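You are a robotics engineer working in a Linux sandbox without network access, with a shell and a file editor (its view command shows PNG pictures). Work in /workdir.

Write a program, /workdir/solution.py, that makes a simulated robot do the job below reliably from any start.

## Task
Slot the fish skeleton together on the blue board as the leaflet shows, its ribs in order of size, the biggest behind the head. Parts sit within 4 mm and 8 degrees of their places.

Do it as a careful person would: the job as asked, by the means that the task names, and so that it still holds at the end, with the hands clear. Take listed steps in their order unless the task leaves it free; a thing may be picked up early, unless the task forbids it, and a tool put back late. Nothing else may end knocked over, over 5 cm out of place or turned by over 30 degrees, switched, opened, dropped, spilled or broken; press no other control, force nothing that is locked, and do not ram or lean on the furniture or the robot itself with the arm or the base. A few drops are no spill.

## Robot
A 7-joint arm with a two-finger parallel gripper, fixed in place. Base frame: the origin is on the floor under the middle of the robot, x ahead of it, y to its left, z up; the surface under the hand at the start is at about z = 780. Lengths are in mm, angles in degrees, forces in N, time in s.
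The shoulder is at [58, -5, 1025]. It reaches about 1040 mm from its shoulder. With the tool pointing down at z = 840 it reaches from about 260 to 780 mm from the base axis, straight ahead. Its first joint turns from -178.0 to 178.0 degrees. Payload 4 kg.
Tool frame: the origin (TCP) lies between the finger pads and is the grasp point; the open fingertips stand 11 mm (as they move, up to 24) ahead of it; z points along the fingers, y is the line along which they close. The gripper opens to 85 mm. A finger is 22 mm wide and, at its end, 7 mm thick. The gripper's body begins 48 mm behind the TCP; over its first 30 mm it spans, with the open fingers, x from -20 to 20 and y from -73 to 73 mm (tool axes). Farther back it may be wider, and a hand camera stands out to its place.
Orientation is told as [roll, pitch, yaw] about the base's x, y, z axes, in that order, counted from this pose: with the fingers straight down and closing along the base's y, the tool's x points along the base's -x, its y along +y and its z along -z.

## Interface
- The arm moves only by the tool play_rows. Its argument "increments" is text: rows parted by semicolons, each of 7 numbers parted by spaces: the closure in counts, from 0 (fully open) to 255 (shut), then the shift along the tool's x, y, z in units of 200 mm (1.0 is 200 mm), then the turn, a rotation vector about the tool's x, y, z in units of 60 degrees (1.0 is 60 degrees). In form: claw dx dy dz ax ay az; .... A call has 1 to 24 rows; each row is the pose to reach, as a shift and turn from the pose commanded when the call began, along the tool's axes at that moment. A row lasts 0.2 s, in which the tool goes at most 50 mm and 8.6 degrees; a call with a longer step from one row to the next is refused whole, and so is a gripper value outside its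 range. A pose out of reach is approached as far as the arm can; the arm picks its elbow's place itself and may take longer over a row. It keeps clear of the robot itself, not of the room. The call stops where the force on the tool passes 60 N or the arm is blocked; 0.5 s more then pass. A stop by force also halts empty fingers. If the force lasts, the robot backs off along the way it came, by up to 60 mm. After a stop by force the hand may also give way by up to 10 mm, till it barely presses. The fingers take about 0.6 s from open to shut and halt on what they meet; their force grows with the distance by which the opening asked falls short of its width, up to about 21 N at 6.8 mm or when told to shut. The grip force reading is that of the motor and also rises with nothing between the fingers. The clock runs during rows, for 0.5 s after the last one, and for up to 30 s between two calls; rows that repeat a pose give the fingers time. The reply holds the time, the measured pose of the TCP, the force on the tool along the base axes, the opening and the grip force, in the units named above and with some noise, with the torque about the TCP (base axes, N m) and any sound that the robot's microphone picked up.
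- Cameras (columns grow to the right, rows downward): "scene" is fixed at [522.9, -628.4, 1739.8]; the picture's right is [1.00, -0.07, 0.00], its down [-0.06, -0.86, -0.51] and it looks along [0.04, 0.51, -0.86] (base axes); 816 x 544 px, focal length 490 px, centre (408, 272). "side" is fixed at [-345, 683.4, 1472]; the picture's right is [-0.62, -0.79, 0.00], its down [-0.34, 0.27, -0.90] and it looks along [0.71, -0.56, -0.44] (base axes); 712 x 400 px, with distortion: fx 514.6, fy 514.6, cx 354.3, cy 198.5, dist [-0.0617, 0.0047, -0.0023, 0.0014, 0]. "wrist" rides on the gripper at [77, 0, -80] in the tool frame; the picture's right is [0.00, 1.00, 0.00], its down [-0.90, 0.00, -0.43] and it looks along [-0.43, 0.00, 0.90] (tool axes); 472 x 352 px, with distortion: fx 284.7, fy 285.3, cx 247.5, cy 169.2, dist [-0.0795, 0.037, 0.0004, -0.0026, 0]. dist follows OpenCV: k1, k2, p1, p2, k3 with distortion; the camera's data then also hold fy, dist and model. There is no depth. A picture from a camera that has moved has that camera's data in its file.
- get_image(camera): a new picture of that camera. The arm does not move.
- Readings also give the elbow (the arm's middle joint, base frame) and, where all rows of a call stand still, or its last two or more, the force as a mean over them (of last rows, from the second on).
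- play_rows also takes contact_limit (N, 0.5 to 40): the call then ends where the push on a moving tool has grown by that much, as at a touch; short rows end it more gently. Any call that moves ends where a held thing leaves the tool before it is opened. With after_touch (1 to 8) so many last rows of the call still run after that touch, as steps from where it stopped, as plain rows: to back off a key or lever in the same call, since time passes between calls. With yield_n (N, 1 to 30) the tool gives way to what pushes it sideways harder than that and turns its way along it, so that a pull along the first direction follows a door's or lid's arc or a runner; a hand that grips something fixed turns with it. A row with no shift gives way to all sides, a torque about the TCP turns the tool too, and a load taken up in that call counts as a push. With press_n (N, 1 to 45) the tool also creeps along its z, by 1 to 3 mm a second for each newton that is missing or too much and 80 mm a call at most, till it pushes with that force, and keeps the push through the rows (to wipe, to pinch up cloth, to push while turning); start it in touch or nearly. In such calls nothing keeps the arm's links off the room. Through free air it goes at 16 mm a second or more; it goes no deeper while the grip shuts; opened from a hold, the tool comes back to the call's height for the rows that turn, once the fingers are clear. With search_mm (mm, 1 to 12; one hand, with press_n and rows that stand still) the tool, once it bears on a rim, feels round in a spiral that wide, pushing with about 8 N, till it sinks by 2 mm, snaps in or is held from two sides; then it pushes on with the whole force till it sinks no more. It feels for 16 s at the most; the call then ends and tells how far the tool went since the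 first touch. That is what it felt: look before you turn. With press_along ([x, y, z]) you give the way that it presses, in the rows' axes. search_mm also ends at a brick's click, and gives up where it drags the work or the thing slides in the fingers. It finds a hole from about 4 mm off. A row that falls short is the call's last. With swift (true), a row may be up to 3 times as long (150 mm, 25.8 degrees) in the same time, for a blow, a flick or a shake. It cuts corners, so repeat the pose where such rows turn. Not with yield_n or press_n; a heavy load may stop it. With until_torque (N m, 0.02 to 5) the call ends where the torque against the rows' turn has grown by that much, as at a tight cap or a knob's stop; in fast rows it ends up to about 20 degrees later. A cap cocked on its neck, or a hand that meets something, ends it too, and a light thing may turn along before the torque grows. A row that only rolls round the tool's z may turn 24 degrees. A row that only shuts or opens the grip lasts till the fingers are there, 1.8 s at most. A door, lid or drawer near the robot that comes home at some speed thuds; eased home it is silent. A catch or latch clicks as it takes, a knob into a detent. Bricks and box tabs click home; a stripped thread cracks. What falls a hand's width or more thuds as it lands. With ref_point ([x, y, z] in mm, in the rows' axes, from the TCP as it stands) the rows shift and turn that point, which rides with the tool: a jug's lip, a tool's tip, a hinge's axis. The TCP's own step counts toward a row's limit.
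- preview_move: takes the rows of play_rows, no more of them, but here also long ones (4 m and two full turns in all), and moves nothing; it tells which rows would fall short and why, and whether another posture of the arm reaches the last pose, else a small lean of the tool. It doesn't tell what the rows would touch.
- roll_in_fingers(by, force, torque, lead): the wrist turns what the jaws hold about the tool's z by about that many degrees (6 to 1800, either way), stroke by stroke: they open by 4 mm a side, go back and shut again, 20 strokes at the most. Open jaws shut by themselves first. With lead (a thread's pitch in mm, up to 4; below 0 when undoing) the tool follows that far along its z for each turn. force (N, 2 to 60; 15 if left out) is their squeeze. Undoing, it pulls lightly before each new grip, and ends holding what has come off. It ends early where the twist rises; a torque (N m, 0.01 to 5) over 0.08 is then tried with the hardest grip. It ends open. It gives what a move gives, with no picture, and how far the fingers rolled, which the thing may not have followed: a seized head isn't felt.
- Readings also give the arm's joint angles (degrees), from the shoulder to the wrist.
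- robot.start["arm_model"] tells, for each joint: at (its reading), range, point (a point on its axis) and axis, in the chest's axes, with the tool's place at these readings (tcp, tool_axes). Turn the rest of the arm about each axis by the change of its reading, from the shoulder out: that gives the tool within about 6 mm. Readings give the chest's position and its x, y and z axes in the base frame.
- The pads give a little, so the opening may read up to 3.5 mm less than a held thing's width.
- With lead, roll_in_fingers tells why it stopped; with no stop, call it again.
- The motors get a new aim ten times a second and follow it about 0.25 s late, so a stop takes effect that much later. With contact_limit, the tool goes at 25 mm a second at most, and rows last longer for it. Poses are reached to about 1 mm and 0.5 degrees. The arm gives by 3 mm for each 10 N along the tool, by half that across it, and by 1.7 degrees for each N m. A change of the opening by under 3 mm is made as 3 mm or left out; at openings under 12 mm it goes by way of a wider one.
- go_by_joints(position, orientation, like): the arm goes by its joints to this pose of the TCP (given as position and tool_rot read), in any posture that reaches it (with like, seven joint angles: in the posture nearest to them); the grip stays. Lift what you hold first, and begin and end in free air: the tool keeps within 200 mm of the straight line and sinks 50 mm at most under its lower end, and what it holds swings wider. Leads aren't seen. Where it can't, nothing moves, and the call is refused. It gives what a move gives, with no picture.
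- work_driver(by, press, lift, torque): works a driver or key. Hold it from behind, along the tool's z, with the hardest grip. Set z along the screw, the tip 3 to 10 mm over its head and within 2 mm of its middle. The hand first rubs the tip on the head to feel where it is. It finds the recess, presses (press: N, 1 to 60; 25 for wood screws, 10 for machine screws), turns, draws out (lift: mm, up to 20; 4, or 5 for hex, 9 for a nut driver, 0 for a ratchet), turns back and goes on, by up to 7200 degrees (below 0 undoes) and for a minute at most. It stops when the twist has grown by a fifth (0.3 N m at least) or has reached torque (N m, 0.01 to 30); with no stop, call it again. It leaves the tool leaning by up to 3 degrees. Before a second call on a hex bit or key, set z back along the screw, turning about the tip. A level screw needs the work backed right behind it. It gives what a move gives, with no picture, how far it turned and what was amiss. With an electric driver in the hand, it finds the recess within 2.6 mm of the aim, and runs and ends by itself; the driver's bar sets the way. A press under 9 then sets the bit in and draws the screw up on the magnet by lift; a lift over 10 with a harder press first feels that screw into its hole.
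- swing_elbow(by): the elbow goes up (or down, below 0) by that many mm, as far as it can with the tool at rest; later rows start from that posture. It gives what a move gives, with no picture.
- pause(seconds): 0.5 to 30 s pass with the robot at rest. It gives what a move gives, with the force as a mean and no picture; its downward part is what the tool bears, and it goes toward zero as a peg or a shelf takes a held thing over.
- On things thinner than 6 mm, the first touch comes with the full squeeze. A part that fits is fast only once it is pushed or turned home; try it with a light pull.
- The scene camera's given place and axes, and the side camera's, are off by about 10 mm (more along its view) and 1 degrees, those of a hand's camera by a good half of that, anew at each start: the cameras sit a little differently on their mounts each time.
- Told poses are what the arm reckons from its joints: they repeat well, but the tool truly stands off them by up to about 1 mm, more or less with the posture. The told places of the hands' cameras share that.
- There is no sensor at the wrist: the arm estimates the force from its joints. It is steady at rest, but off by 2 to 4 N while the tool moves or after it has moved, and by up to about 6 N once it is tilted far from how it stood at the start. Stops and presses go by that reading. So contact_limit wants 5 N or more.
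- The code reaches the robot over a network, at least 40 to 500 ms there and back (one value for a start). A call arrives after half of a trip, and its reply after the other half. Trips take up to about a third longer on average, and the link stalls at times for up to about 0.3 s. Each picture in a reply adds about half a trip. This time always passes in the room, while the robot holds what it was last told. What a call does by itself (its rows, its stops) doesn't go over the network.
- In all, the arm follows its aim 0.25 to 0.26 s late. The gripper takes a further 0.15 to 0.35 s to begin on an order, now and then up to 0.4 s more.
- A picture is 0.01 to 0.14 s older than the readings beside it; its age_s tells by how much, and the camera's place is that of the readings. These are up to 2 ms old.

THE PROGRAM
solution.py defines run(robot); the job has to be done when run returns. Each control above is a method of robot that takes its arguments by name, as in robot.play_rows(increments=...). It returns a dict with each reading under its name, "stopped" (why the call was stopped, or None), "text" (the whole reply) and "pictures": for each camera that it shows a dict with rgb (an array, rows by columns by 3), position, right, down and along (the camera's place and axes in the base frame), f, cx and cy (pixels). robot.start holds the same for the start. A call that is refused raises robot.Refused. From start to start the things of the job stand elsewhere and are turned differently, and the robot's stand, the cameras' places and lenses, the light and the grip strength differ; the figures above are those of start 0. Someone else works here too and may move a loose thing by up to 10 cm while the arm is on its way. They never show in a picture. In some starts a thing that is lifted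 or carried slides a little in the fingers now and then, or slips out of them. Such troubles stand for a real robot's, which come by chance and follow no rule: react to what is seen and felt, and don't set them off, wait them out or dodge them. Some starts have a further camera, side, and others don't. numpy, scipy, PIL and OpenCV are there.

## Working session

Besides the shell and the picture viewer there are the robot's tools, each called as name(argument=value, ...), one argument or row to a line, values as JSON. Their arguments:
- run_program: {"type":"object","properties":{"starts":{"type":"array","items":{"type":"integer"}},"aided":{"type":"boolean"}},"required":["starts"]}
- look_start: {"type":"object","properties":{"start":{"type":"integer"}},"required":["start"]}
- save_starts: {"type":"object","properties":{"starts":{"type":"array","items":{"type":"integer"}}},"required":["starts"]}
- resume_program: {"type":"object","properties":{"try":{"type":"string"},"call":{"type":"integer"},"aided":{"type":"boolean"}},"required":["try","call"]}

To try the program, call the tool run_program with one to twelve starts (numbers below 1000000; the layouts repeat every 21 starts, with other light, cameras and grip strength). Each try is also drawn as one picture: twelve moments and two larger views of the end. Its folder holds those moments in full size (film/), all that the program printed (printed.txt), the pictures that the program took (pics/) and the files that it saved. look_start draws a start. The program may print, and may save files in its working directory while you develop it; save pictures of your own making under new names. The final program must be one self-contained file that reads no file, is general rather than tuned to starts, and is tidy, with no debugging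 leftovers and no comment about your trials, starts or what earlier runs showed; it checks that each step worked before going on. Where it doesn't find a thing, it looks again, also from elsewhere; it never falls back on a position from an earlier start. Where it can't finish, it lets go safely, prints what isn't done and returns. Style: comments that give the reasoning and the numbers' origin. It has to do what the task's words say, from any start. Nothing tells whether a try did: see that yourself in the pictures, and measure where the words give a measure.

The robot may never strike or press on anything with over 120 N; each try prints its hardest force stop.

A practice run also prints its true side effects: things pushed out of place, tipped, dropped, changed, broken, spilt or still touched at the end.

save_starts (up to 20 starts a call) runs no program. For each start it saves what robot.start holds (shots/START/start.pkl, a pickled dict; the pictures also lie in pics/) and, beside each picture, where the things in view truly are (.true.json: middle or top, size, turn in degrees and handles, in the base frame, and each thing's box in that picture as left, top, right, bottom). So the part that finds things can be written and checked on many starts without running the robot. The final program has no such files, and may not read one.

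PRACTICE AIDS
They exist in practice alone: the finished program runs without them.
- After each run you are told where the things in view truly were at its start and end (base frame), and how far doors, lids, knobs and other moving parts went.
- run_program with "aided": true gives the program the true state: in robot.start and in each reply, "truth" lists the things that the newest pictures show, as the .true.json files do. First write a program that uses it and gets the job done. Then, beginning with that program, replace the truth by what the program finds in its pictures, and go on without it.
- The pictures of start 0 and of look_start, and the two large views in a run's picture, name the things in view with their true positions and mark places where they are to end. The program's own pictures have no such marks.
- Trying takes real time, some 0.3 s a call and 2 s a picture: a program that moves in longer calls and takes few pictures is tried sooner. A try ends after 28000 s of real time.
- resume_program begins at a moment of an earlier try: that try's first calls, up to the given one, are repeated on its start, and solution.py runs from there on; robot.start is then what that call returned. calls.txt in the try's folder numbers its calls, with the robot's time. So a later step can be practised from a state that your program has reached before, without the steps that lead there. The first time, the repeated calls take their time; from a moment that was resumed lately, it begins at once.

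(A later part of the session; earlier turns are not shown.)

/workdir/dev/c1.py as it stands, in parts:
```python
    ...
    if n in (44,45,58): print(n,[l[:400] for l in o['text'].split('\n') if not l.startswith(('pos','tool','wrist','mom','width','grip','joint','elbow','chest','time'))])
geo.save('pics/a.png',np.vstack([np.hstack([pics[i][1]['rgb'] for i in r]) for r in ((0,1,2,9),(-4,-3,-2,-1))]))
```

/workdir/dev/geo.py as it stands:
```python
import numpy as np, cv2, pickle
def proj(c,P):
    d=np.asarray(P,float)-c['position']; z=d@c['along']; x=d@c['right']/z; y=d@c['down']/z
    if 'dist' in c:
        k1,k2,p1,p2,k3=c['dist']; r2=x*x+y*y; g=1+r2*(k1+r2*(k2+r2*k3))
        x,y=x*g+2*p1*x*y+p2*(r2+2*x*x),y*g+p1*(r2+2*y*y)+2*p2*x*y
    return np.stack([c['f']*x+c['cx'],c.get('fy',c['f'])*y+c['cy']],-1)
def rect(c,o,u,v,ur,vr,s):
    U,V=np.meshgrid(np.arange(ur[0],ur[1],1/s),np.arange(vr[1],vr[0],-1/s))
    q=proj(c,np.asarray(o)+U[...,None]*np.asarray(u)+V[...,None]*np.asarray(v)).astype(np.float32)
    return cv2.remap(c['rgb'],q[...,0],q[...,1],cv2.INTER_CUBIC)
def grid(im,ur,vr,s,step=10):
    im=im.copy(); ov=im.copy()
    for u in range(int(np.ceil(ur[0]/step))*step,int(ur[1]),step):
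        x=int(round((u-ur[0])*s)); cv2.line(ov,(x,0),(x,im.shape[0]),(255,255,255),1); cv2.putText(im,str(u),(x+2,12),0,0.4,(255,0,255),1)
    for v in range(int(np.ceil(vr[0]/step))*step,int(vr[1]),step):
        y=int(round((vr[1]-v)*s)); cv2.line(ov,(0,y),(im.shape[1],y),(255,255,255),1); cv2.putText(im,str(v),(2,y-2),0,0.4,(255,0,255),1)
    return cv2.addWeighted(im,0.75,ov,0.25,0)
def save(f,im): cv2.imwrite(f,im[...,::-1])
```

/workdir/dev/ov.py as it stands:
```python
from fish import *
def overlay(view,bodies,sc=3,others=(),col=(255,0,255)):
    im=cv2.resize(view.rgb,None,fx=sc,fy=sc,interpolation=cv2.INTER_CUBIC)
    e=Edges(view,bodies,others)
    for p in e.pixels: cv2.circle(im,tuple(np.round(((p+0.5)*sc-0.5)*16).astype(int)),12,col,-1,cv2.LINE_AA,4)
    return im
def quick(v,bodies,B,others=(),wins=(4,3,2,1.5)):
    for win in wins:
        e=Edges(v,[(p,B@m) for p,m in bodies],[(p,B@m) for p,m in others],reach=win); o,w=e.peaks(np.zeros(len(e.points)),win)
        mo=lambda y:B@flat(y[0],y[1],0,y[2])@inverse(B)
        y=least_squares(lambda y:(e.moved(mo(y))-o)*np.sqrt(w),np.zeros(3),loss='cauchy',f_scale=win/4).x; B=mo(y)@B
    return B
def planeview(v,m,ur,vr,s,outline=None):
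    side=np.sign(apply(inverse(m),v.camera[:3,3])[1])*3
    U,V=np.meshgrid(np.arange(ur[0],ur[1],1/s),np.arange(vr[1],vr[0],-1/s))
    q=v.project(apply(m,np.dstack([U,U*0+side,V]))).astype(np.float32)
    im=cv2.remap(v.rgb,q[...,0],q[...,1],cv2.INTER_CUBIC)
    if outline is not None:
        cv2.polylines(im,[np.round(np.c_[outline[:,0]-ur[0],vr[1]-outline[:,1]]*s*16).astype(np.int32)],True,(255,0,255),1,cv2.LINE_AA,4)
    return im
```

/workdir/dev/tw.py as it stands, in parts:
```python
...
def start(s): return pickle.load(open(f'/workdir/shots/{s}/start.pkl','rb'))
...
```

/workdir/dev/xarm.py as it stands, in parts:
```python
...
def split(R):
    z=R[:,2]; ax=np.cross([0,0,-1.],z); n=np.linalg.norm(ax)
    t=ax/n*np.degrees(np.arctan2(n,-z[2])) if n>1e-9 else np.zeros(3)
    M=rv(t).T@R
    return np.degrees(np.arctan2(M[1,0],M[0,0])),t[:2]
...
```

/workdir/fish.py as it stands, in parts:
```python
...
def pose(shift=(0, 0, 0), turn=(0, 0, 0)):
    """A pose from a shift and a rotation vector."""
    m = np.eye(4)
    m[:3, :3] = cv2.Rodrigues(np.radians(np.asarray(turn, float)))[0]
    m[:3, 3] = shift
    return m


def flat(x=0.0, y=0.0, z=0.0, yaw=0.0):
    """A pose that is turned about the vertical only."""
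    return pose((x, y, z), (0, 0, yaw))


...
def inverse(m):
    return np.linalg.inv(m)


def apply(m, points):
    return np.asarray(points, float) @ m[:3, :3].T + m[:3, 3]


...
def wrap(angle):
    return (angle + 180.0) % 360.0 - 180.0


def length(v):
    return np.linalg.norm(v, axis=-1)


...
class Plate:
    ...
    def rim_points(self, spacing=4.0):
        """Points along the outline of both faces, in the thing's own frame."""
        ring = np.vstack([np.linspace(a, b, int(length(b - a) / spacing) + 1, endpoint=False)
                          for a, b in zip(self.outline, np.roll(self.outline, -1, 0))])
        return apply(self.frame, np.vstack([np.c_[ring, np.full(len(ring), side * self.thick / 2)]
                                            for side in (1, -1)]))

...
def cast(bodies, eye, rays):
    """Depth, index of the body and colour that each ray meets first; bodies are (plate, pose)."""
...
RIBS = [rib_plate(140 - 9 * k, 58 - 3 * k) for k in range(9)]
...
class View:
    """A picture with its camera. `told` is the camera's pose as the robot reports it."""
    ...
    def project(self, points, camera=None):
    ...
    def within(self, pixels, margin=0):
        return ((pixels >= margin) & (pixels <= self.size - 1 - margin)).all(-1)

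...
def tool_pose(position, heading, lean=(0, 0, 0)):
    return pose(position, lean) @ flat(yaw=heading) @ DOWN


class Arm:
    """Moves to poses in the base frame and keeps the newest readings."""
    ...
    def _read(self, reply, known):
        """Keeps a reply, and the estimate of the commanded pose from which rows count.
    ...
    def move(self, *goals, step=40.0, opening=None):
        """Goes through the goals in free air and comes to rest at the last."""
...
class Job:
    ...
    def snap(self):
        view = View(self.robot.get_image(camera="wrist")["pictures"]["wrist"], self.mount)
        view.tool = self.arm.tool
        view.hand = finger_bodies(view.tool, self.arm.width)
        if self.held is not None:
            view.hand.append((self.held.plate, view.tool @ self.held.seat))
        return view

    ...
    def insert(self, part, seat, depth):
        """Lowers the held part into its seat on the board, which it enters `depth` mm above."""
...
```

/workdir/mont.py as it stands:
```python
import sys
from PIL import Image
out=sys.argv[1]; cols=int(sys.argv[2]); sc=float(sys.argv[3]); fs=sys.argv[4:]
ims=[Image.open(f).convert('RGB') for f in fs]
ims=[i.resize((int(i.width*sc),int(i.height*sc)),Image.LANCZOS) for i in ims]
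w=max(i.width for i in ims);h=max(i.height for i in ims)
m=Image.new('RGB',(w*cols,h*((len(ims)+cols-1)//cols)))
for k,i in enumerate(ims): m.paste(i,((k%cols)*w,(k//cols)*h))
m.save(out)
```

```bash
cd /workdir && cat > dev/trace.py <<'E'
import sys,pickle,numpy as np
from scipy.spatial.transform import Rotation
np.set_printoptions(precision=1,suppress=True,linewidth=200)
run,a,b,name=sys.argv[1],int(sys.argv[2]),int(sys.argv[3]),sys.argv[4]
size=int(sys.argv[5]) if len(sys.argv)>5 else None
L=pickle.load(open(f'/workdir/runs/{run}/log.pkl','rb'))
for n,k,kw,o in L:
    if 'position' in o: last=o
    if a<=n<=b:
        R=Rotation.from_euler('xyz',last['tool_rot'],degrees=True).as_matrix()@np.diag([-1.,1,-1]); p=np.array(last['position'])
        T=[t for t in o.get('truth',[]) if name in t['name'] and (size is None or size in t['size'])]
        T.sort(key=lambda t:np.linalg.norm(np.array(t['centre'])-p))
        t=T[0] if T else None
        print(n,k[:4],o.get('time_s'),'rows',kw.get('increments','').count(';')+1,p,np.array(last['tool_rot']),'w',last['width'],last['gripper_force'],np.array(last['wrist_force']), '|',(t['centre'],t['yaw'],t['tilt'],t['foot_top_z'],R.T@(np.array(t['centre'])-p)) if t else None)
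E
python3 dev/trace.py 012_start15 42 46 prop; python3 dev/trace.py 012_start5 93 102 backbone;  python3 dev/trace.py 012_start1 108 114 rib 140; python3 dev/trace.py 012_start11 78 88 weed; python3 dev/trace.py 012_start11 78 88 block; python3 - <<'E'
import pickle
L=pickle.load(open('/workdir/runs/012_start15/log.pkl','rb')); print(L[-1][2]); print(L[-1][3]['text'][:900])
E
```

```text
42 play 97.8 rows 2 [568.3 309.3 900.6] [  -0.2   -0.1 -178. ] w 16.5 0.0 [-1.9 -0.4  0.3] | ([568.0, 309.0, 829.0], -88.0, 0, [785.0, 874.0], array([-0.2,  0.5, 71.6]))
43 play 99.8 rows 5 [568.1 309.  867.9] [  -0.2   -0.2 -178. ] w 16.5 0.2 [-1.1  1.   0.9] | ([568.0, 309.0, 829.0], -88.0, 0, [785.0, 874.0], array([ 0. ,  0.1, 38.9]))
44 play 101.3 rows 2 [568.2 309.  868.3] [  -0.2   -0.2 -178. ] w 5.9 29.2 [-1.2  0.9  1.1] | ([568.0, 309.0, 830.0], -88.0, 0, [785.0, 874.0], array([-0.1,  0.1, 38.3]))
45 play 103.2 rows 6 [567.9 309.4 892.6] [  -0.2   -0.2 -178. ] w 5.9 29.0 [-1.7 -0.6 -1.8] | ([568.0, 309.0, 854.0], -88.0, 0, [809.0, 898.0], array([ 0.2,  0.5, 38.6]))
46 play 104.6 rows 17 [ 568.   309.5 1013.1] [   0.     0.1 -178. ] w 0.0 22.2 [-2.7 -0.5 -0.8] | ([574.0, 310.0, 832.0], -88.0, 9, [785.0, 879.0], array([  5.7,  -0.3, 181.1]))
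93 play 177.8 rows 2 [ 712.1 -254.8  876.7] [ 0.   0.  96.9] w 16.7 0.1 [ 0.5 -0.2 -2.5] | ([715.0, -262.0, 838.0], -83.0, 0, [785.0, 891.0], array([ 7.5, -2. , 38.7]))
94 play 179.7 rows 4 [ 712.4 -254.6  845.3] [-0.1  0.  97. ] w 16.7 0.1 [-1.3  0.6 -0.6] | ([715.0, -262.0, 838.0], -83.0, 0, [785.0, 891.0], array([ 7.7, -1.7,  7.3]))
95 play 181.0 rows 2 [ 712.3 -254.4  845. ] [-0.1  0.  97. ] w 5.9 39.3 [-0.8  1.3 -1.7] | ([714.0, -262.0, 838.0], -83.0, 0, [785.0, 891.0], array([ 7.8, -0.7,  7. ]))
96 play 182.9 rows 6 [ 712.  -254.7  868.6] [ 0.   0.  96.9] w 5.9 39.5 [-0.7 -0.6 -2.8] | ([714.0, -263.0, 862.0], -83.0, 0, [809.0, 915.0], array([ 8.5, -1. ,  6.6]))
97 play 186.3 rows 13 [ 579.2 -138.4  938.3] [ 0.   0.2 90.3] w 5.9 39.9 [ 0.   0.9 -1.6] | ([580.0, -147.0, 932.0], -90.0, 0, [878.0, 985.0], array([ 8.6, -0.8,  6.3]))
98 get_ None rows 1 [ 579.2 -138.4  938.3] [ 0.   0.2 90.3] w 5.9 39.9 [ 0.   0.9 -1.6] | ([580.0, -147.0, 932.0], -90.0, 0, [878.0, 985.0], array([ 8.6, -0.8,  6.3]))
99 play 187.5 rows 2 [ 579.8 -140.1  934.1] [ 0.   0.2 90.3] w 5.9 39.6 [-0.5  0.  -2.3] | ([581.0, -148.0, 927.0], -90.0, 0, [874.0, 981.0], array([ 7.9, -1.2,  7.1]))
100 play 189.5 rows 7 [ 579.5 -139.6  924.7] [ 0.   0.2 90.3] w 5.9 40.1 [-0.3  0.8 -2. ] | ([581.0, -148.0, 918.0], -90.0, 0, [865.0, 972.0], array([ 8.4, -1.5,  6.7]))
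101 play 192.2 rows 11 [ 580.2 -140.1  895.6] [-0.1 -0.4 90.2] w 5.9 39.3 [-0.1  0.6  0.8] | ([581.0, -149.0, 889.0], -90.0, 3, [824.0, 953.0], array([ 8.9, -0.8,  6.5]))
102 play 193.9 rows 6 [ 580.3 -139.7  895.4] [-0.1 -0.4 90.2] w 5.9 39.6 [-0.4 -0.2  9.5] | ([582.0, -149.0, 888.0], -90.0, 3, [824.0, 953.0], array([ 9.4, -1.7,  7.3]))
108 play 210.6 rows 4 [478.2 298.  927.6] [   0.1   -0.3 -176. ] w 16.7 0.1 [ 0.6 -0.4  0.6] | ([477.0, 299.0, 855.0], -86.0, 0, [785.0, 925.0], array([-0.7, -1.2, 72.6]))
109 play 212.0 rows 2 [478.2 298.  927.7] [   0.1   -0.2 -176. ] w 6.1 34.4 [ 0.6 -0.3  1.1] | ([477.0, 298.0, 855.0], -86.0, 0, [785.0, 925.0], array([-0.9, -0.2, 72.7]))
110 play 213.8 rows 6 [477.4 297.6 952.2] [   0.1   -0.2 -176. ] w 6.1 34.2 [-0.2 -0.2 -0.1] | ([477.0, 298.0, 880.0], -86.0, 0, [810.0, 950.0], array([-0.1, -0.6, 72.2]))
111 play 217.4 rows 15 [ 581.6    4.3 1041.7] [ -0.1  -0.1 179.7] w 6.1 34.6 [ 0.2 -0.2  0.4] | ([581.0, 5.0, 965.0], -90.0, 0, [895.0, 1035.0], array([-0.5, -0.6, 76.7]))
112 get_ None rows 1 [ 581.6    4.3 1041.7] [ -0.1  -0.1 179.7] w 6.1 34.6 [ 0.2 -0.2  0.4] | ([581.0, 5.0, 965.0], -90.0, 0, [895.0, 1035.0], array([-0.5, -0.6, 76.7]))
113 play 218.7 rows 2 [ 582.2    5.3 1036.8] [ -0.1  -0.1 179.7] w 6.1 34.2 [-0.5 -0.3  1. ] | ([582.0, 6.0, 960.0], -90.0, 0, [890.0, 1030.0], array([-0.1, -0.6, 76.8]))
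114 play 220.5 rows 6 [ 581.9    4.8 1027.5] [ -0.1  -0.1 179.7] w 6.1 34.9 [-0.1  0.5  0.2] | ([581.0, 5.0, 951.0], -90.0, 0, [881.0, 1021.0], array([-0.8, -0.1, 76.5]))
78 play 175.2 rows 5 [633.9  74.9 891.2] [  0.   -0.2 -90. ] w 14.0 0.1 [ 0.2  1.4 -3.1] | ([635.0, 74.0, 821.0], -90.0, 0, [785.0, 857.0], array([-0.7,  1.1, 70.2]))
79 play 181.1 rows 24 [ 672.8 -223.4  990.3] [ -5.2   5.7 146. ] w 22.0 0.0 [-0.3  1.8  0.4] | ([712.0, -405.0, 821.0], -111.0, 0, [785.0, 857.0], array([116.6, 144.6, 169.4]))
80 play 185.1 rows 17 [ 696.6 -407.4  904.1] [-11.   -6.1  70.3] w 22.0 0.1 [-0.4  3.1 -0.2] | ([712.0, -405.0, 821.0], -111.0, 0, [785.0, 857.0], array([ 1.4,  2.5, 84.5]))
81 get_ None rows 1 [ 696.6 -407.4  904.1] [-11.   -6.1  70.3] w 22.0 0.1 [-0.4  3.1 -0.2] | ([712.0, -405.0, 821.0], -111.0, 0, [785.0, 857.0], array([ 1.4,  2.5, 84.5]))
82 play 186.4 rows 2 [ 700.8 -406.9  886.9] [-11.1  -6.1  70.3] w 22.0 0.0 [ 0.4  0.9 -0.3] | ([712.0, -405.0, 821.0], -111.0, 0, [785.0, 857.0], array([ 1.5,  3. , 66.8]))
83 play 188.3 rows 4 [ 707.3 -406.4  855.7] [-11.   -6.1  70.3] w 22.0 0.0 [0.9 2.7 1. ] | ([712.0, -405.0, 821.0], -111.0, 0, [785.0, 857.0], array([ 0.8,  2.8, 34.9]))
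84 play 189.7 rows 2 [ 705.8 -405.8  858. ] [-10.3  -6.1  70.2] w 8.0 25.4 [4.4 1.8 2.3] | ([711.0, -405.0, 823.0], -110.0, 4, [787.0, 859.0], array([ 1.2,  1.7, 35.3]))
85 play 191.5 rows 6 [ 707.3 -406.1  880. ] [-11.3  -5.8  70.6] w 6.0 25.0 [ 0.3  2.2 -0.5] | ([715.0, -406.0, 845.0], -110.0, 11, [809.0, 881.0], array([ 0.9, -0.2, 35.8]))
86 play 196.4 rows 21 [529.4 -77.4 878.2] [ 0.  -5.9 90. ] w 6.0 24.7 [0.1 1.5 0. ] | ([530.0, -75.0, 843.0], -90.0, 0, [807.0, 879.0], array([ 1.2, -0.6, 35.3]))
87 get_ None rows 1 [529.4 -77.4 878.2] [ 0.  -5.9 90. ] w 6.0 24.7 [0.1 1.5 0. ] | ([530.0, -75.0, 843.0], -90.0, 0, [807.0, 879.0], array([ 1.2, -0.6, 35.3]))
88 play 197.6 rows 2 [530.  -77.5 873.9] [ 0.  -5.9 90. ] w 6.0 24.8 [0.5 1.2 0.7] | ([530.0, -75.0, 839.0], -90.0, 0, [802.0, 875.0], array([ 1.1,  0. , 35. ]))
78 play 175.2 rows 5 [633.9  74.9 891.2] [  0.   -0.2 -90. ] w 14.0 0.1 [ 0.2  1.4 -3.1] | None
79 play 181.1 rows 24 [ 672.8 -223.4  990.3] [ -5.2   5.7 146. ] w 22.0 0.0 [-0.3  1.8  0.4] | ([679.0, -350.0, 789.0], -111.0, 0, [780.0, 798.0], array([ 55.6, 119.9, 197.8]))
80 play 185.1 rows 17 [ 696.6 -407.4  904.1] [-11.   -6.1  70.3] w 22.0 0.1 [-0.4  3.1 -0.2] | ([679.0, -350.0, 789.0], -111.0, 0, [780.0, 798.0], array([-35.6,  58.1, 110.5]))
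81 get_ None rows 1 [ 696.6 -407.4  904.1] [-11.   -6.1  70.3] w 22.0 0.1 [-0.4  3.1 -0.2] | ([679.0, -350.0, 789.0], -111.0, 0, [780.0, 798.0], array([-35.6,  58.1, 110.5]))
82 play 186.4 rows 2 [ 700.8 -406.9  886.9] [-11.1  -6.1  70.3] w 22.0 0.0 [ 0.4  0.9 -0.3] | ([679.0, -350.0, 789.0], -111.0, 0, [780.0, 798.0], array([-35.6,  58.6,  92.7]))
83 play 188.3 rows 4 [ 707.3 -406.4  855.7] [-11.   -6.1  70.3] w 22.0 0.0 [0.9 2.7 1. ] | ([679.0, -350.0, 789.0], -111.0, 0, [780.0, 798.0], array([-36.2,  58.4,  60.9]))
84 play 189.7 rows 2 [ 705.8 -405.8  858. ] [-10.3  -6.1  70.2] w 8.0 25.4 [4.4 1.8 2.3] | ([680.0, -351.0, 790.0], -110.0, 1, [780.0, 800.0], array([-35.4,  55.1,  63.3]))
85 play 191.5 rows 6 [ 707.3 -406.1  880. ] [-11.3  -5.8  70.6] w 6.0 25.0 [ 0.3  2.2 -0.5] | ([687.0, -353.0, 789.0], -110.0, 0, [780.0, 798.0], array([-33.9,  54.7,  85.9]))
86 play 196.4 rows 21 [529.4 -77.4 878.2] [ 0.  -5.9 90. ] w 6.0 24.7 [0.1 1.5 0. ] | None
87 get_ None rows 1 [529.4 -77.4 878.2] [ 0.  -5.9 90. ] w 6.0 24.7 [0.1 1.5 0. ] | None
88 play 197.6 rows 2 [530.  -77.5 873.9] [ 0.  -5.9 90. ] w 6.0 24.8 [0.5 1.2 0.7] | None
{'increments': '255 -0.000229 -0.000230 -0.199083 -0.000000 -0.000000 -0.000000; 255 -0.000458 -0.000459 -0.398166 -0.000000 -0.000000 -0.000000; 255 -0.000688 -0.000689 -0.597250 -0.000000 -0.000000 -0.000000; 255 -0.000917 -0.000918 -0.796333 -0.000000 -0.000000 -0.000000; 255 0.002668 0.178413 -0.796544 -0.000141 -0.000318 0.004931; 255 0.006254 0.357744 -0.796755 -0.000284 -0.000635 0.009863; 255 0.009839 0.537076 -0.796965 -0.000428 -0.000952 0.014794; 255 0.013424 0.716407 -0.797176 -0.000574 -0.001267 0.019725; 255 0.017009 0.895738 -0.797387 -0.000721 -0.001582 0.024657; 255 0.020595 1.075069 -0.797598 -0.000870 -0.001896 0.029588; 255 0.024180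 1.254401 -0.797809 -0.001021 -0.002210 0.034519; 255 0.024367 1.254587 -0.635669 -0.001021 -0.002210 0.034519; 255 0.024553 1.254774 -0.473530 -0.001021 -0.002210 0.034519; 255 0.024740 1.254961 -0.311390 -0.001021 -0.002210 0.034519; 255 0.024927 1.255148 -0.149251 -0.001021 -0.002210 0.034519; 255 0.025113 1.255335 0.012889 -0.001021 -0.002210 0.034519; 255 0.025113 1.255335 0.012889 -0.001021 -0.002210 0.034519'}
time_s: 104.6
position: [568.0, 309.5, 1013.1]
tool_rot: [0.0, 0.1, -178.0]
wrist_force: [-2.7, -0.5, -0.8]
moment: [0.06, -0.32, -0.05]
width: 0.0
gripper_force: 22.2
joint angles: [36.0, 41.8, 11.5, 51.4, -7.6, 87.4, -25.0]
elbow: [291.1, 161.3, 1338.0]
joints allow a turn about the tool's z of: [170.0, -220.0]
chest position: [0.0, -0.0, 1024.9]
chest axes: [[1.0, 0.0, 0.0], [0.0, 1.0, 0.0], [0.0, 0.0, 1.0]]
stopped in row 4: the held thing left the tool; the commanded pose is now the measured one
```

```bash
cd /workdir && cat > dev/replay.py <<'E'
import sys; sys.path.insert(0,'/workdir'); sys.path.insert(0,'/workdir/dev')
import pickle, numpy as np
np.set_printoptions(precision=2,suppress=True,linewidth=200)
class End(BaseException): pass
class Replay:
    Refused=type('Refused',(Exception,),{})
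    def __init__(s,run):
        s.L=pickle.load(open(f'/workdir/runs/{run}/log.pkl','rb')); s.n=0
        if s.L[0][1]=='start': s.start=s.L.pop(0)[3]
        else: s.start=pickle.load(open('/workdir/shots/%s/start.pkl'%run.split('start')[1],'rb'))
    def __getattr__(s,k):
        def g(**kw):
            if s.n>=len(s.L) or s.L[s.n][1]!=k: raise End()
            s.n+=1; s.o=s.L[s.n-1][3]; return s.o
        return g
E
cat > dev/h1.py <<'E'
from replay import *
import fish, geo
from fish import *
out=[]
for run in ['012_start%d'%s for s in (15,11,0,1,3,4,5,6)]:
    r=Replay(run); job=Job(r); snap=job.snap
    def spy():
        v=snap()
        if job.held is not None:
            T=[t for t in r.o['truth'] if 'centre' in t and min(t['size'])<7]; t=min(T,key=lambda t:length(t['centre']-apply(v.tool@job.held.seat,(0,0,job.held.plate.high[1]/2))))
            v.colours=v.colours.astype(np.uint8)
            out.append((run,r.n,job.held.name,v,job.held.seat.copy(),t,job.arm.width))
        return v
    job.snap=spy
    try: job.run()
    except (End,Trouble) as e: print(run,r.n,repr(e))
pickle.dump(out,open('dev/held.pkl','wb')); print(len(out))
E
python3 dev/h1.py
```

```text
012_start15 46 Trouble('the arm stopped on its way: stopped in row 4: the held thing left the tool; the commanded pose is now the measured one')
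012_start11 130 Trouble("the rib 2 didn't go home")
012_start1 116 Trouble("the rib 1 didn't go home")
012_start3 118 Trouble("the rib 1 didn't go home")
012_start4 168 Trouble("the rib 5 didn't go home")
012_start5 102 Trouble("the backbone didn't go home")
62
```

```bash
cd /workdir && python3 - <<'E'
import sys; sys.path.insert(0,'dev')
from replay import *
import subprocess
s=open('dev/h1.py').read().replace("(15,11,0,1,3,4,5,6)]","(15,11,0,1,3,4,5,6)]")
E
cat > dev/h2.py <<'E'
from replay import *
import geo
from fish import *
from ov import overlay
D=pickle.load(open('dev/held.pkl','rb'))
ims=[]
for run,n,name,v,seat,t,w in D:
    plate=v.hand[-1][0]; v.hand=v.hand[:-1]; place=v.tool@seat
    if (run[-2:] in('t1','t4') and name in('rib 1','rib 5','backbone')) or (run.endswith('t0') and name in ('prop','seaweed','rib 9')):
        im=overlay(v,[(plate,place)],3)[:,3*205:3*290].copy(); cv2.putText(im,run[4:]+' '+name,(2,20),0,0.6,(255,255,255),1); ims.append(im)
geo.save('pics/a.png',np.hstack(ims[:8]))
print(len(ims))
E
python3 dev/h2.py
```

```text
10
```

View /workdir/pics/a.png

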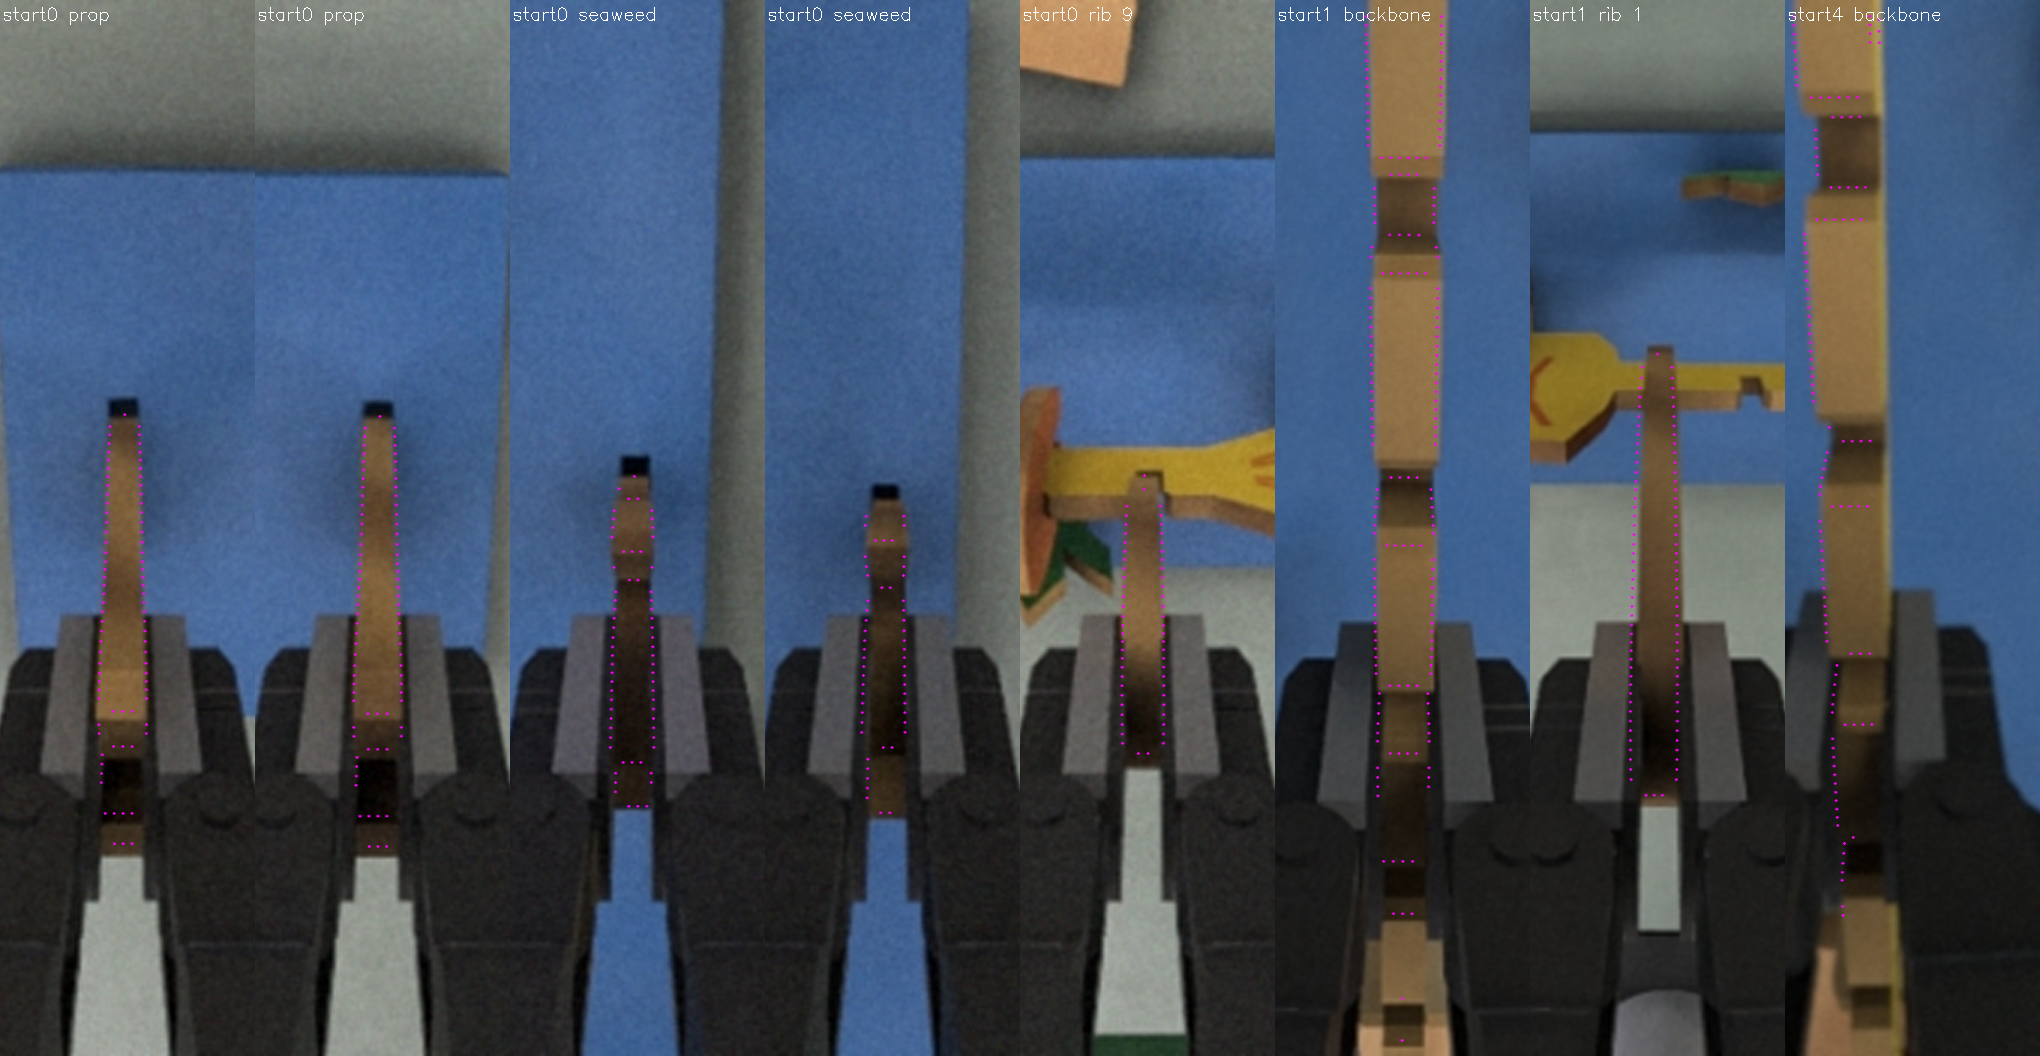

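```bash
cd /workdir && cat > dev/h3.py <<'E'
from replay import *
import geo, tw
from fish import *
from ov import *
ims=[]
for s in (0,6):
    run='012_start%d'%s
    r=Replay(run); job=Job(r); snap=job.snap; V=[]
    def spy():
        v=snap(); V.append((r.n,v,[(p.name,p.plate,p.place) for b in job.bases for p in b.parts])); return v
    job.snap=spy
    try: job.run()
    except (End,Trouble) as e: print(run,r.n,repr(e))
    best={}
    for n,v,parts in V[:-1]:
        for name,plate,place in parts:
            if name not in ('rib 1','rib 4','rib 9','prop'): continue
            top=apply(place,(0,0,plate.high[1]*0.8)); e=apply(inverse(place),v.camera[:3,3])-[0,0,plate.high[1]*0.8]
            px=v.project(apply(place,plate.rim_points()))
            if not v.within(px).all(): continue
            pts=apply(place,[(x,np.sign(e[1])*3.5,plate.high[1]*z) for x in (-10,0,10) for z in (0.6,0.8,0.97)])
            eye=v.camera[:3,3]; d=cast([(pl,pp) for _,pl,pp in parts if pp is not place]+v.hand,eye,pts-eye)[0]
            if (d<0.98).any(): continue
            sc=abs(e[1])/length(e)**2
            if sc>best.get(name,(0,))[0]: best[name]=(sc,v,plate,place,n)
    for name,(sc,v,plate,place,n) in best.items():
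        print(name,n,sc*285); ims.append(planeview(v,place,(-38,38),(-5,150),5,plate.outline))
geo.save('pics/a.png',np.hstack(ims[:5]))
E
python3 dev/h3.py
```

```text
prop 35 0.47890505012272827
rib 9 185 0.5112766331639674
rib 4 65 0.8073651767367935
rib 1 152 0.4874599188961994
prop 37 0.4970208245937092
rib 4 67 0.857118295583457
rib 1 151 0.5142040298384112
rib 9 184 0.5459488582901596
```

View /workdir/pics/a.png

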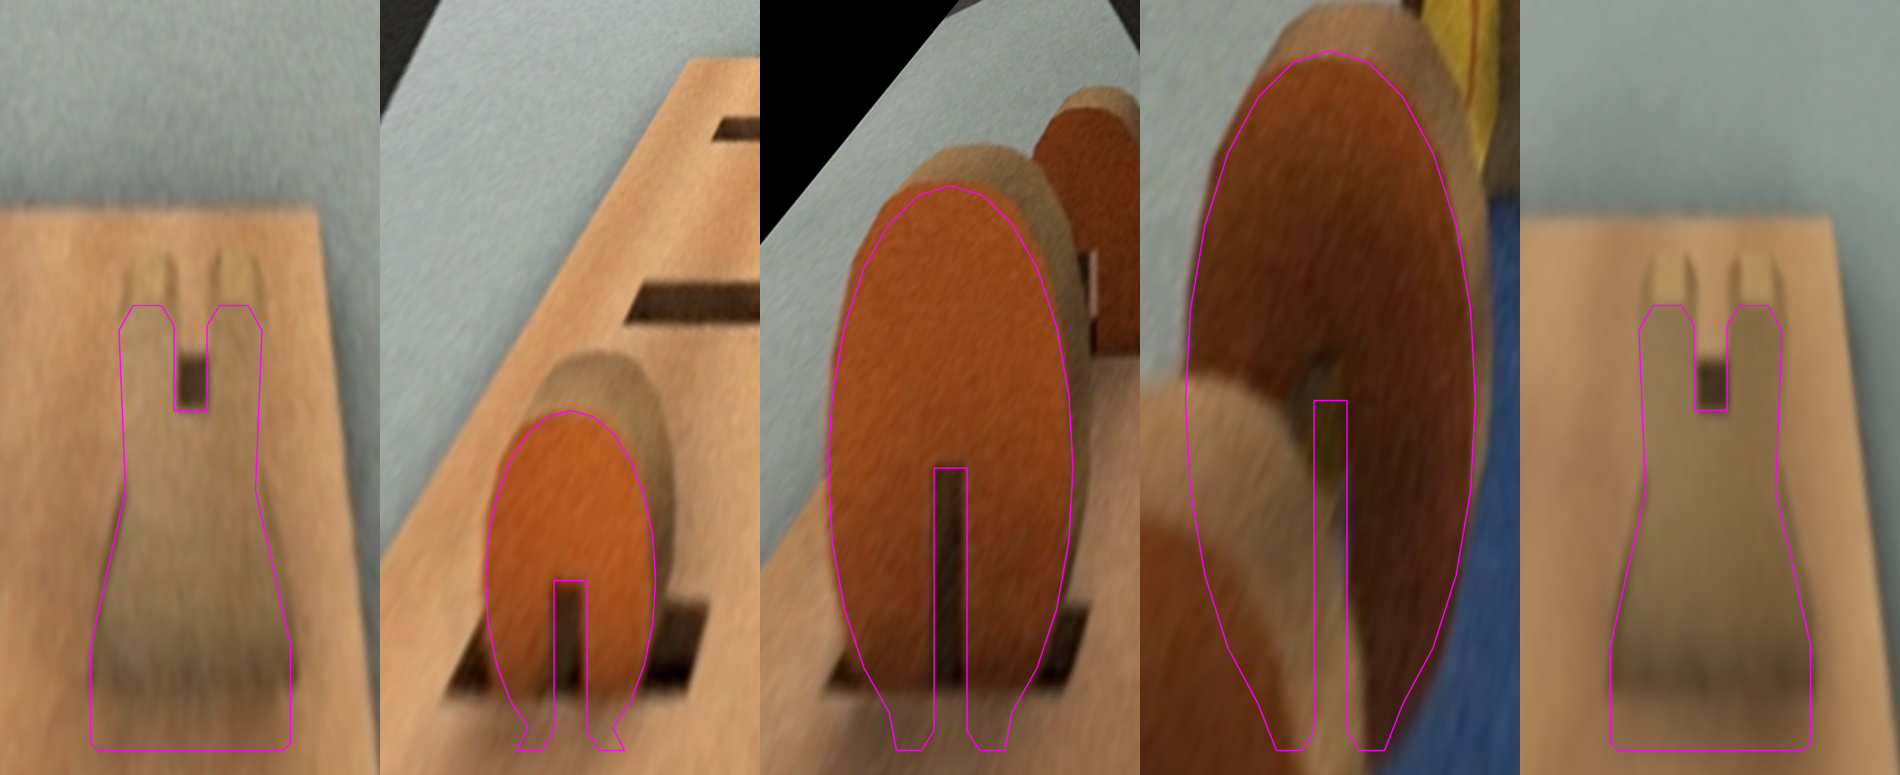

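```bash
cd /workdir && cat > solution.py <<'E'
import sys; sys.path.insert(0,'/workdir/dev')
import wrap
from fish import *
def main(robot):
    a=Arm.__new__(Arm); a.robot=robot; a.shoulder=np.array([60,0,1025.]); a.hand_length=309.5; a.span=731; a.claw=0; a._read(robot.start,False)
    def shot(): robot.get_image(camera='wrist')
    a.move(tool_pose((582,-330,1150),90,(0,0,0)))
    for p,l in (((582,-330,1000),50),((582,-320,950),70),((582,-320,915),85),((545,-310,915),85),((545,-330,1100),40)):
        a.move(tool_pose(p,90,(l,0,0))); shot()
    a.move(tool_pose((500,-100,1150),0),tool_pose((560,150,1150),-90))
    for p,l in (((560,130,1000),-50),((560,130,950),-70),((555,125,915),-85),((540,100,915),-85)):
        a.move(tool_pose(p,-90,(l,0,0))); shot()
def run(robot): wrap.run(robot,main)
E
```

```text
(no output)
```

resume_program(
  try="012_start0",
  call=224,
  aided=true,
)

```text
start 0: the program crashed; ended at 446 s after 0 calls; force stops 0; side effects: none; picture: runs/013_start0/film.png
truly, at the start (base frame, mm): fish backbone middle [733.0, -2.0, 838.0], turned -101.0 degrees; fish rib middle [535.0, 352.0, 833.0], turned -123.0 degrees; fish rib middle [514.0, 320.0, 855.0], turned -123.0 degrees; fish rib middle [493.0, 288.0, 819.0], turned -123.0 degrees; fish rib middle [472.0, 257.0, 842.0], turned -123.0 degrees; fish rib middle [451.0, 225.0, 828.0], turned -123.0 degrees; forked prop middle [586.0, 281.0, 829.0], turned -123.0 degrees; plywood seaweed middle [539.0, 210.0, 821.0], turned -123.0 degrees; fish rib middle [516.0, -410.0, 846.0], turned -72.0 degrees; fish rib middle [527.0, -446.0, 823.0], turned -72.0 degrees; fish rib middle [538.0, -482.0, 851.0], turned -72.0 degrees; fish rib middle [550.0, -519.0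, 837.0], turned -72.0 degrees; forked prop middle [597.0, -397.0, 829.0], turned -72.0 degrees; plywood seaweed middle [623.0, -478.0, 821.0], turned -72.0 degrees; slotted block middle [563.0, -455.0, 789.0], turned -72.0 degrees; blue display board middle [582.0, -100.0, 789.0], turned -90.0 degrees
truly, at the end (base frame, mm): fish backbone middle [582.0, -95.0, 879.0], turned -90.0 degrees; fish rib middle [582.0, -129.0, 878.0], turned -90.0 degrees; fish rib middle [583.0, 6.0, 878.0], turned -90.0 degrees; fish rib middle [582.0, -210.0, 878.0], turned -90.0 degrees; fish rib middle [583.0, -75.0, 878.0], turned -90.0 degrees; fish rib middle [583.0, -156.0, 878.0], turned -90.0 degrees; forked prop middle [582.0, 58.0, 829.0], turned -90.0 degrees; plywood seaweed middle [634.0, -25.0, 821.0], turned -90.0 degrees; fish rib middle [582.0, -48.0, 878.0], turned -90.0 degrees; fish rib middle [583.0, -183.0, 878.0], turned -90.0 degrees; fish rib middle [583.0, -21.0, 878.0], turned -90.0 degrees; fish rib middle [582.0, -102.0, 878.0], turned -90.0 degrees; forked prop middle [582.0, -258.0, 829.0], turned -90.0 degrees; plywood seaweed middle [530.0, -175.0, 821.0], turned -90.0 degrees; blue display board middle [582.0, -100.0, 789.0], turned -90.0 degrees; grooved strip middle [732.0, -6.0, 789.0], turned -101.0 degrees
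Traceback (most recent call last):
  File "solution.py", line 13, in run
    def run(robot): wrap.run(robot,main)
                    ^^^^^^^^
AttributeError: 'function' object has no attribute 'run'
```

```bash
cd /workdir && sed -i 's/^import wrap$/import wrap as W/; s/wrap.run(robot,main)/W.run(robot,main)/' solution.py && cat solution.py && tail -3 runs/012_start0/calls.txt
```

```text
import sys; sys.path.insert(0,'/workdir/dev')
import wrap as W
from fish import *
def main(robot):
    a=Arm.__new__(Arm); a.robot=robot; a.shoulder=np.array([60,0,1025.]); a.hand_length=309.5; a.span=731; a.claw=0; a._read(robot.start,False)
    def shot(): robot.get_image(camera='wrist')
    a.move(tool_pose((582,-330,1150),90,(0,0,0)))
    for p,l in (((582,-330,1000),50),((582,-320,950),70),((582,-320,915),85),((545,-310,915),85),((545,-330,1100),40)):
        a.move(tool_pose(p,90,(l,0,0))); shot()
    a.move(tool_pose((500,-100,1150),0),tool_pose((560,150,1150),-90))
    for p,l in (((560,130,1000),-50),((560,130,950),-70),((555,125,915),-85),((540,100,915),-85)):
        a.move(tool_pose(p,-90,(l,0,0))); shot()
def run(robot): W.run(robot,main)
222 443.4 s play_rows
223 445.5 s play_rows
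224 445.6 s get_image
```

resume_program(
  try="012_start0",
  call=223,
  aided=true,
)

```text
start 0: the program ran to its end; ended at 479 s after 21 calls; force stops 0; side effects: none; picture: runs/014_start0/film.png
truly, at the start (base frame, mm): fish backbone middle [733.0, -2.0, 838.0], turned -101.0 degrees; fish rib middle [535.0, 352.0, 833.0], turned -123.0 degrees; fish rib middle [514.0, 320.0, 855.0], turned -123.0 degrees; fish rib middle [493.0, 288.0, 819.0], turned -123.0 degrees; fish rib middle [472.0, 257.0, 842.0], turned -123.0 degrees; fish rib middle [451.0, 225.0, 828.0], turned -123.0 degrees; forked prop middle [586.0, 281.0, 829.0], turned -123.0 degrees; plywood seaweed middle [539.0, 210.0, 821.0], turned -123.0 degrees; fish rib middle [516.0, -410.0, 846.0], turned -72.0 degrees; fish rib middle [527.0, -446.0, 823.0], turned -72.0 degrees; fish rib middle [538.0, -482.0, 851.0], turned -72.0 degrees; fish rib middle [550.0, -519.0, 837.0], turned -72.0 degrees; forked prop middle [597.0, -397.0, 829.0], turned -72.0 degrees; plywood seaweed middle [623.0, -478.0, 821.0], turned -72.0 degrees; slotted block middle [563.0, -455.0, 789.0], turned -72.0 degrees; blue display board middle [582.0, -100.0, 789.0], turned -90.0 degrees
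truly, at the end (base frame, mm): fish backbone middle [582.0, -95.0, 879.0], turned -90.0 degrees; fish rib middle [582.0, -129.0, 878.0], turned -90.0 degrees; fish rib middle [583.0, 6.0, 878.0], turned -90.0 degrees; fish rib middle [582.0, -210.0, 878.0], turned -90.0 degrees; fish rib middle [583.0, -75.0, 878.0], turned -90.0 degrees; fish rib middle [583.0, -156.0, 878.0], turned -90.0 degrees; forked prop middle [582.0, 58.0, 829.0], turned -90.0 degrees; plywood seaweed middle [634.0, -25.0, 821.0], turned -90.0 degrees; fish rib middle [582.0, -48.0, 878.0], turned -90.0 degrees; fish rib middle [583.0, -183.0, 878.0], turned -90.0 degrees; fish rib middle [583.0, -21.0, 878.0], turned -90.0 degrees; fish rib middle [582.0, -102.0, 878.0], turned -90.0 degrees; forked prop middle [582.0, -258.0, 829.0], turned -90.0 degrees; plywood seaweed middle [530.0, -175.0, 821.0], turned -90.0 degrees; slotted block middle [519.0, 271.0, 789.0], turned -123.0 degrees; blue display board middle [582.0, -100.0, 789.0], turned -90.0 degrees
   TRUTH fish backbone [582. -95. 879.] -90.0
   TRUTH slotted block [ 563. -455.  789.] -72.0
   TRUTH blue display board [ 582. -100.  789.] -90.0
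   TRUTH grooved strip [732.  -6. 789.] -101.0
   TRUTH slotted block [519. 271. 789.] -123.0
real time 30 s, cpu 1 s
```

```bash
cd /workdir && ls runs/014_start0/pics | head -40; python3 mont.py pics/a.png 3 1.1 $(ls runs/014_start0/pics/*_wrist.png | tail -9)
```

```text
267_wrist.json
267_wrist.png
269_wrist.json
269_wrist.png
271_wrist.json
271_wrist.png
273_wrist.json
273_wrist.png
275_wrist.json
275_wrist.png
280_wrist.json
280_wrist.png
282_wrist.json
282_wrist.png
284_wrist.json
284_wrist.png
286_wrist.json
286_wrist.png
```

View /workdir/pics/a.png

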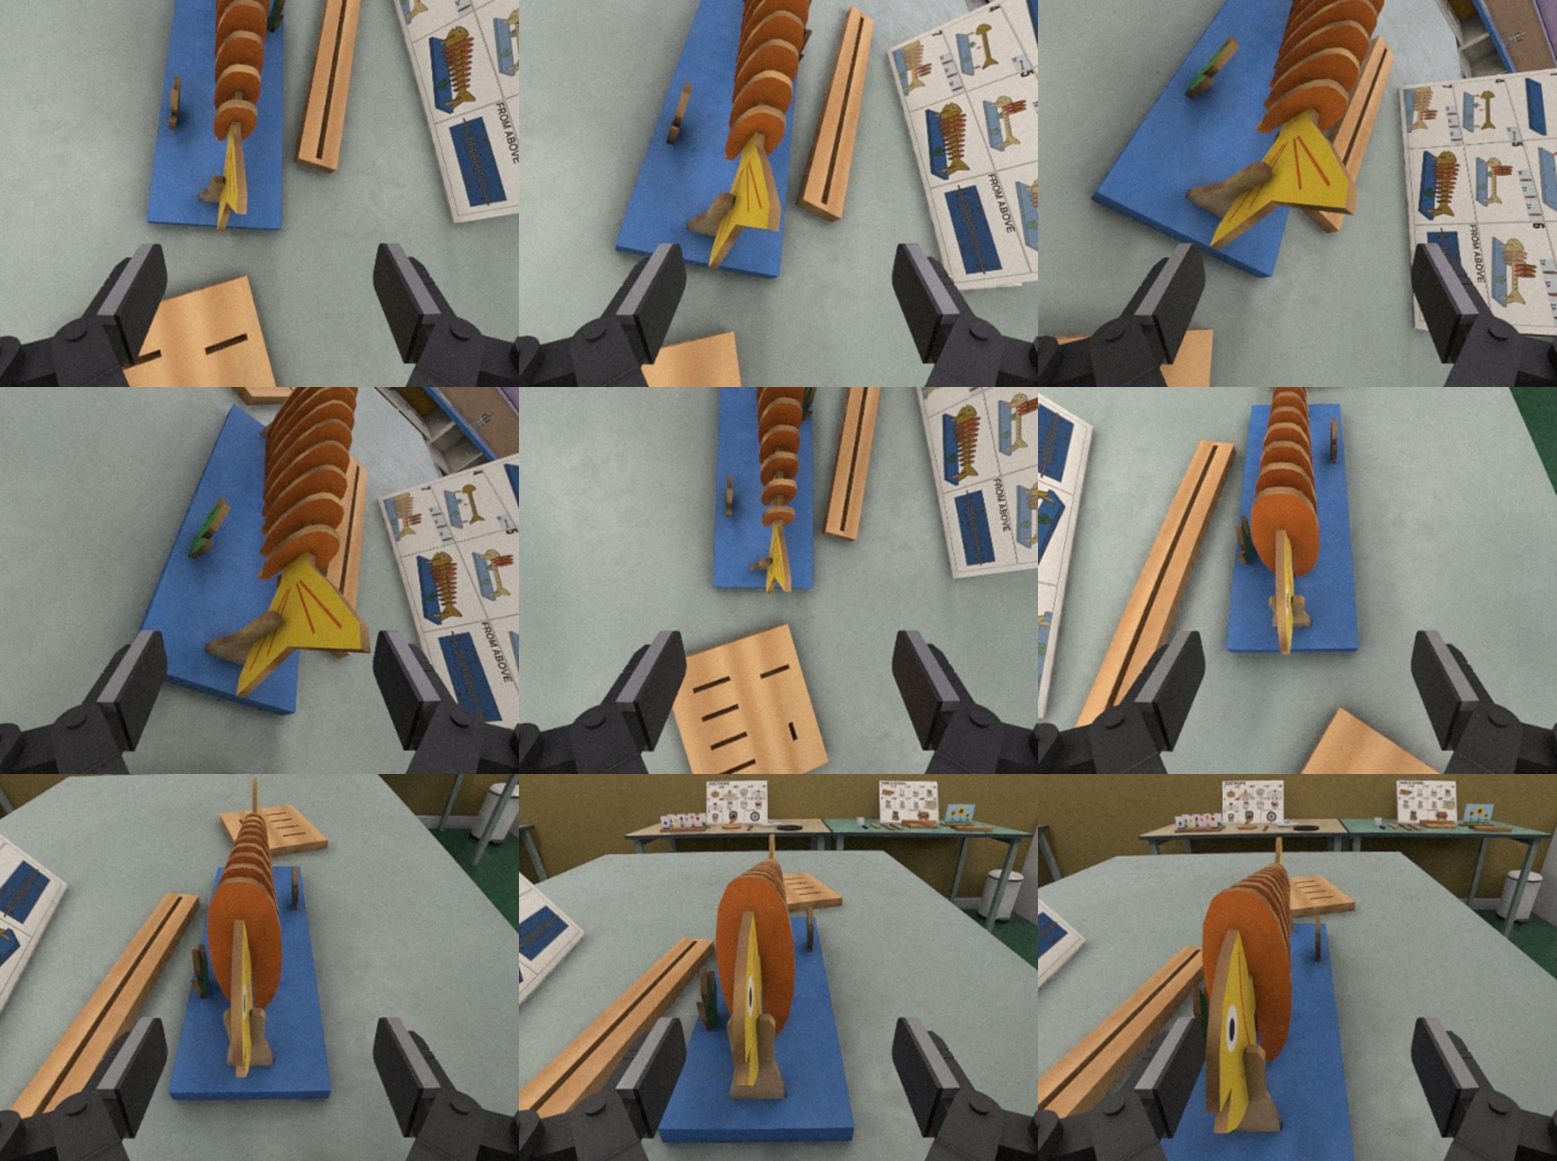

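```bash
cd /workdir && cat > dev/h4.py <<'E'
from replay import *
import geo
from fish import *
from ov import *
L=pickle.load(open('runs/014_start0/log.pkl','rb'))
mount=pose([1.29,1.68,-12.95],[0.05,-0.03,0.01])
V=[View(o['pictures']['wrist'],mount) for n,k,kw,o in L if k=='get_image']
ims=[]
for i,k in ((7,0),(8,0),(1,8),(3,8)):
    h=RIBS[k].high[1]; place=flat(582.2,-99.8+106-27*k,878-h/2,0)
    ims.append(geo.grid(planeview(V[i],place,(-35,35),(-5,148),7,RIBS[k].outline),(-35,35),(-5,148),7))
geo.save('pics/a.png',np.hstack(ims))
E
python3 dev/h4.py
```

```text
(no output)
```

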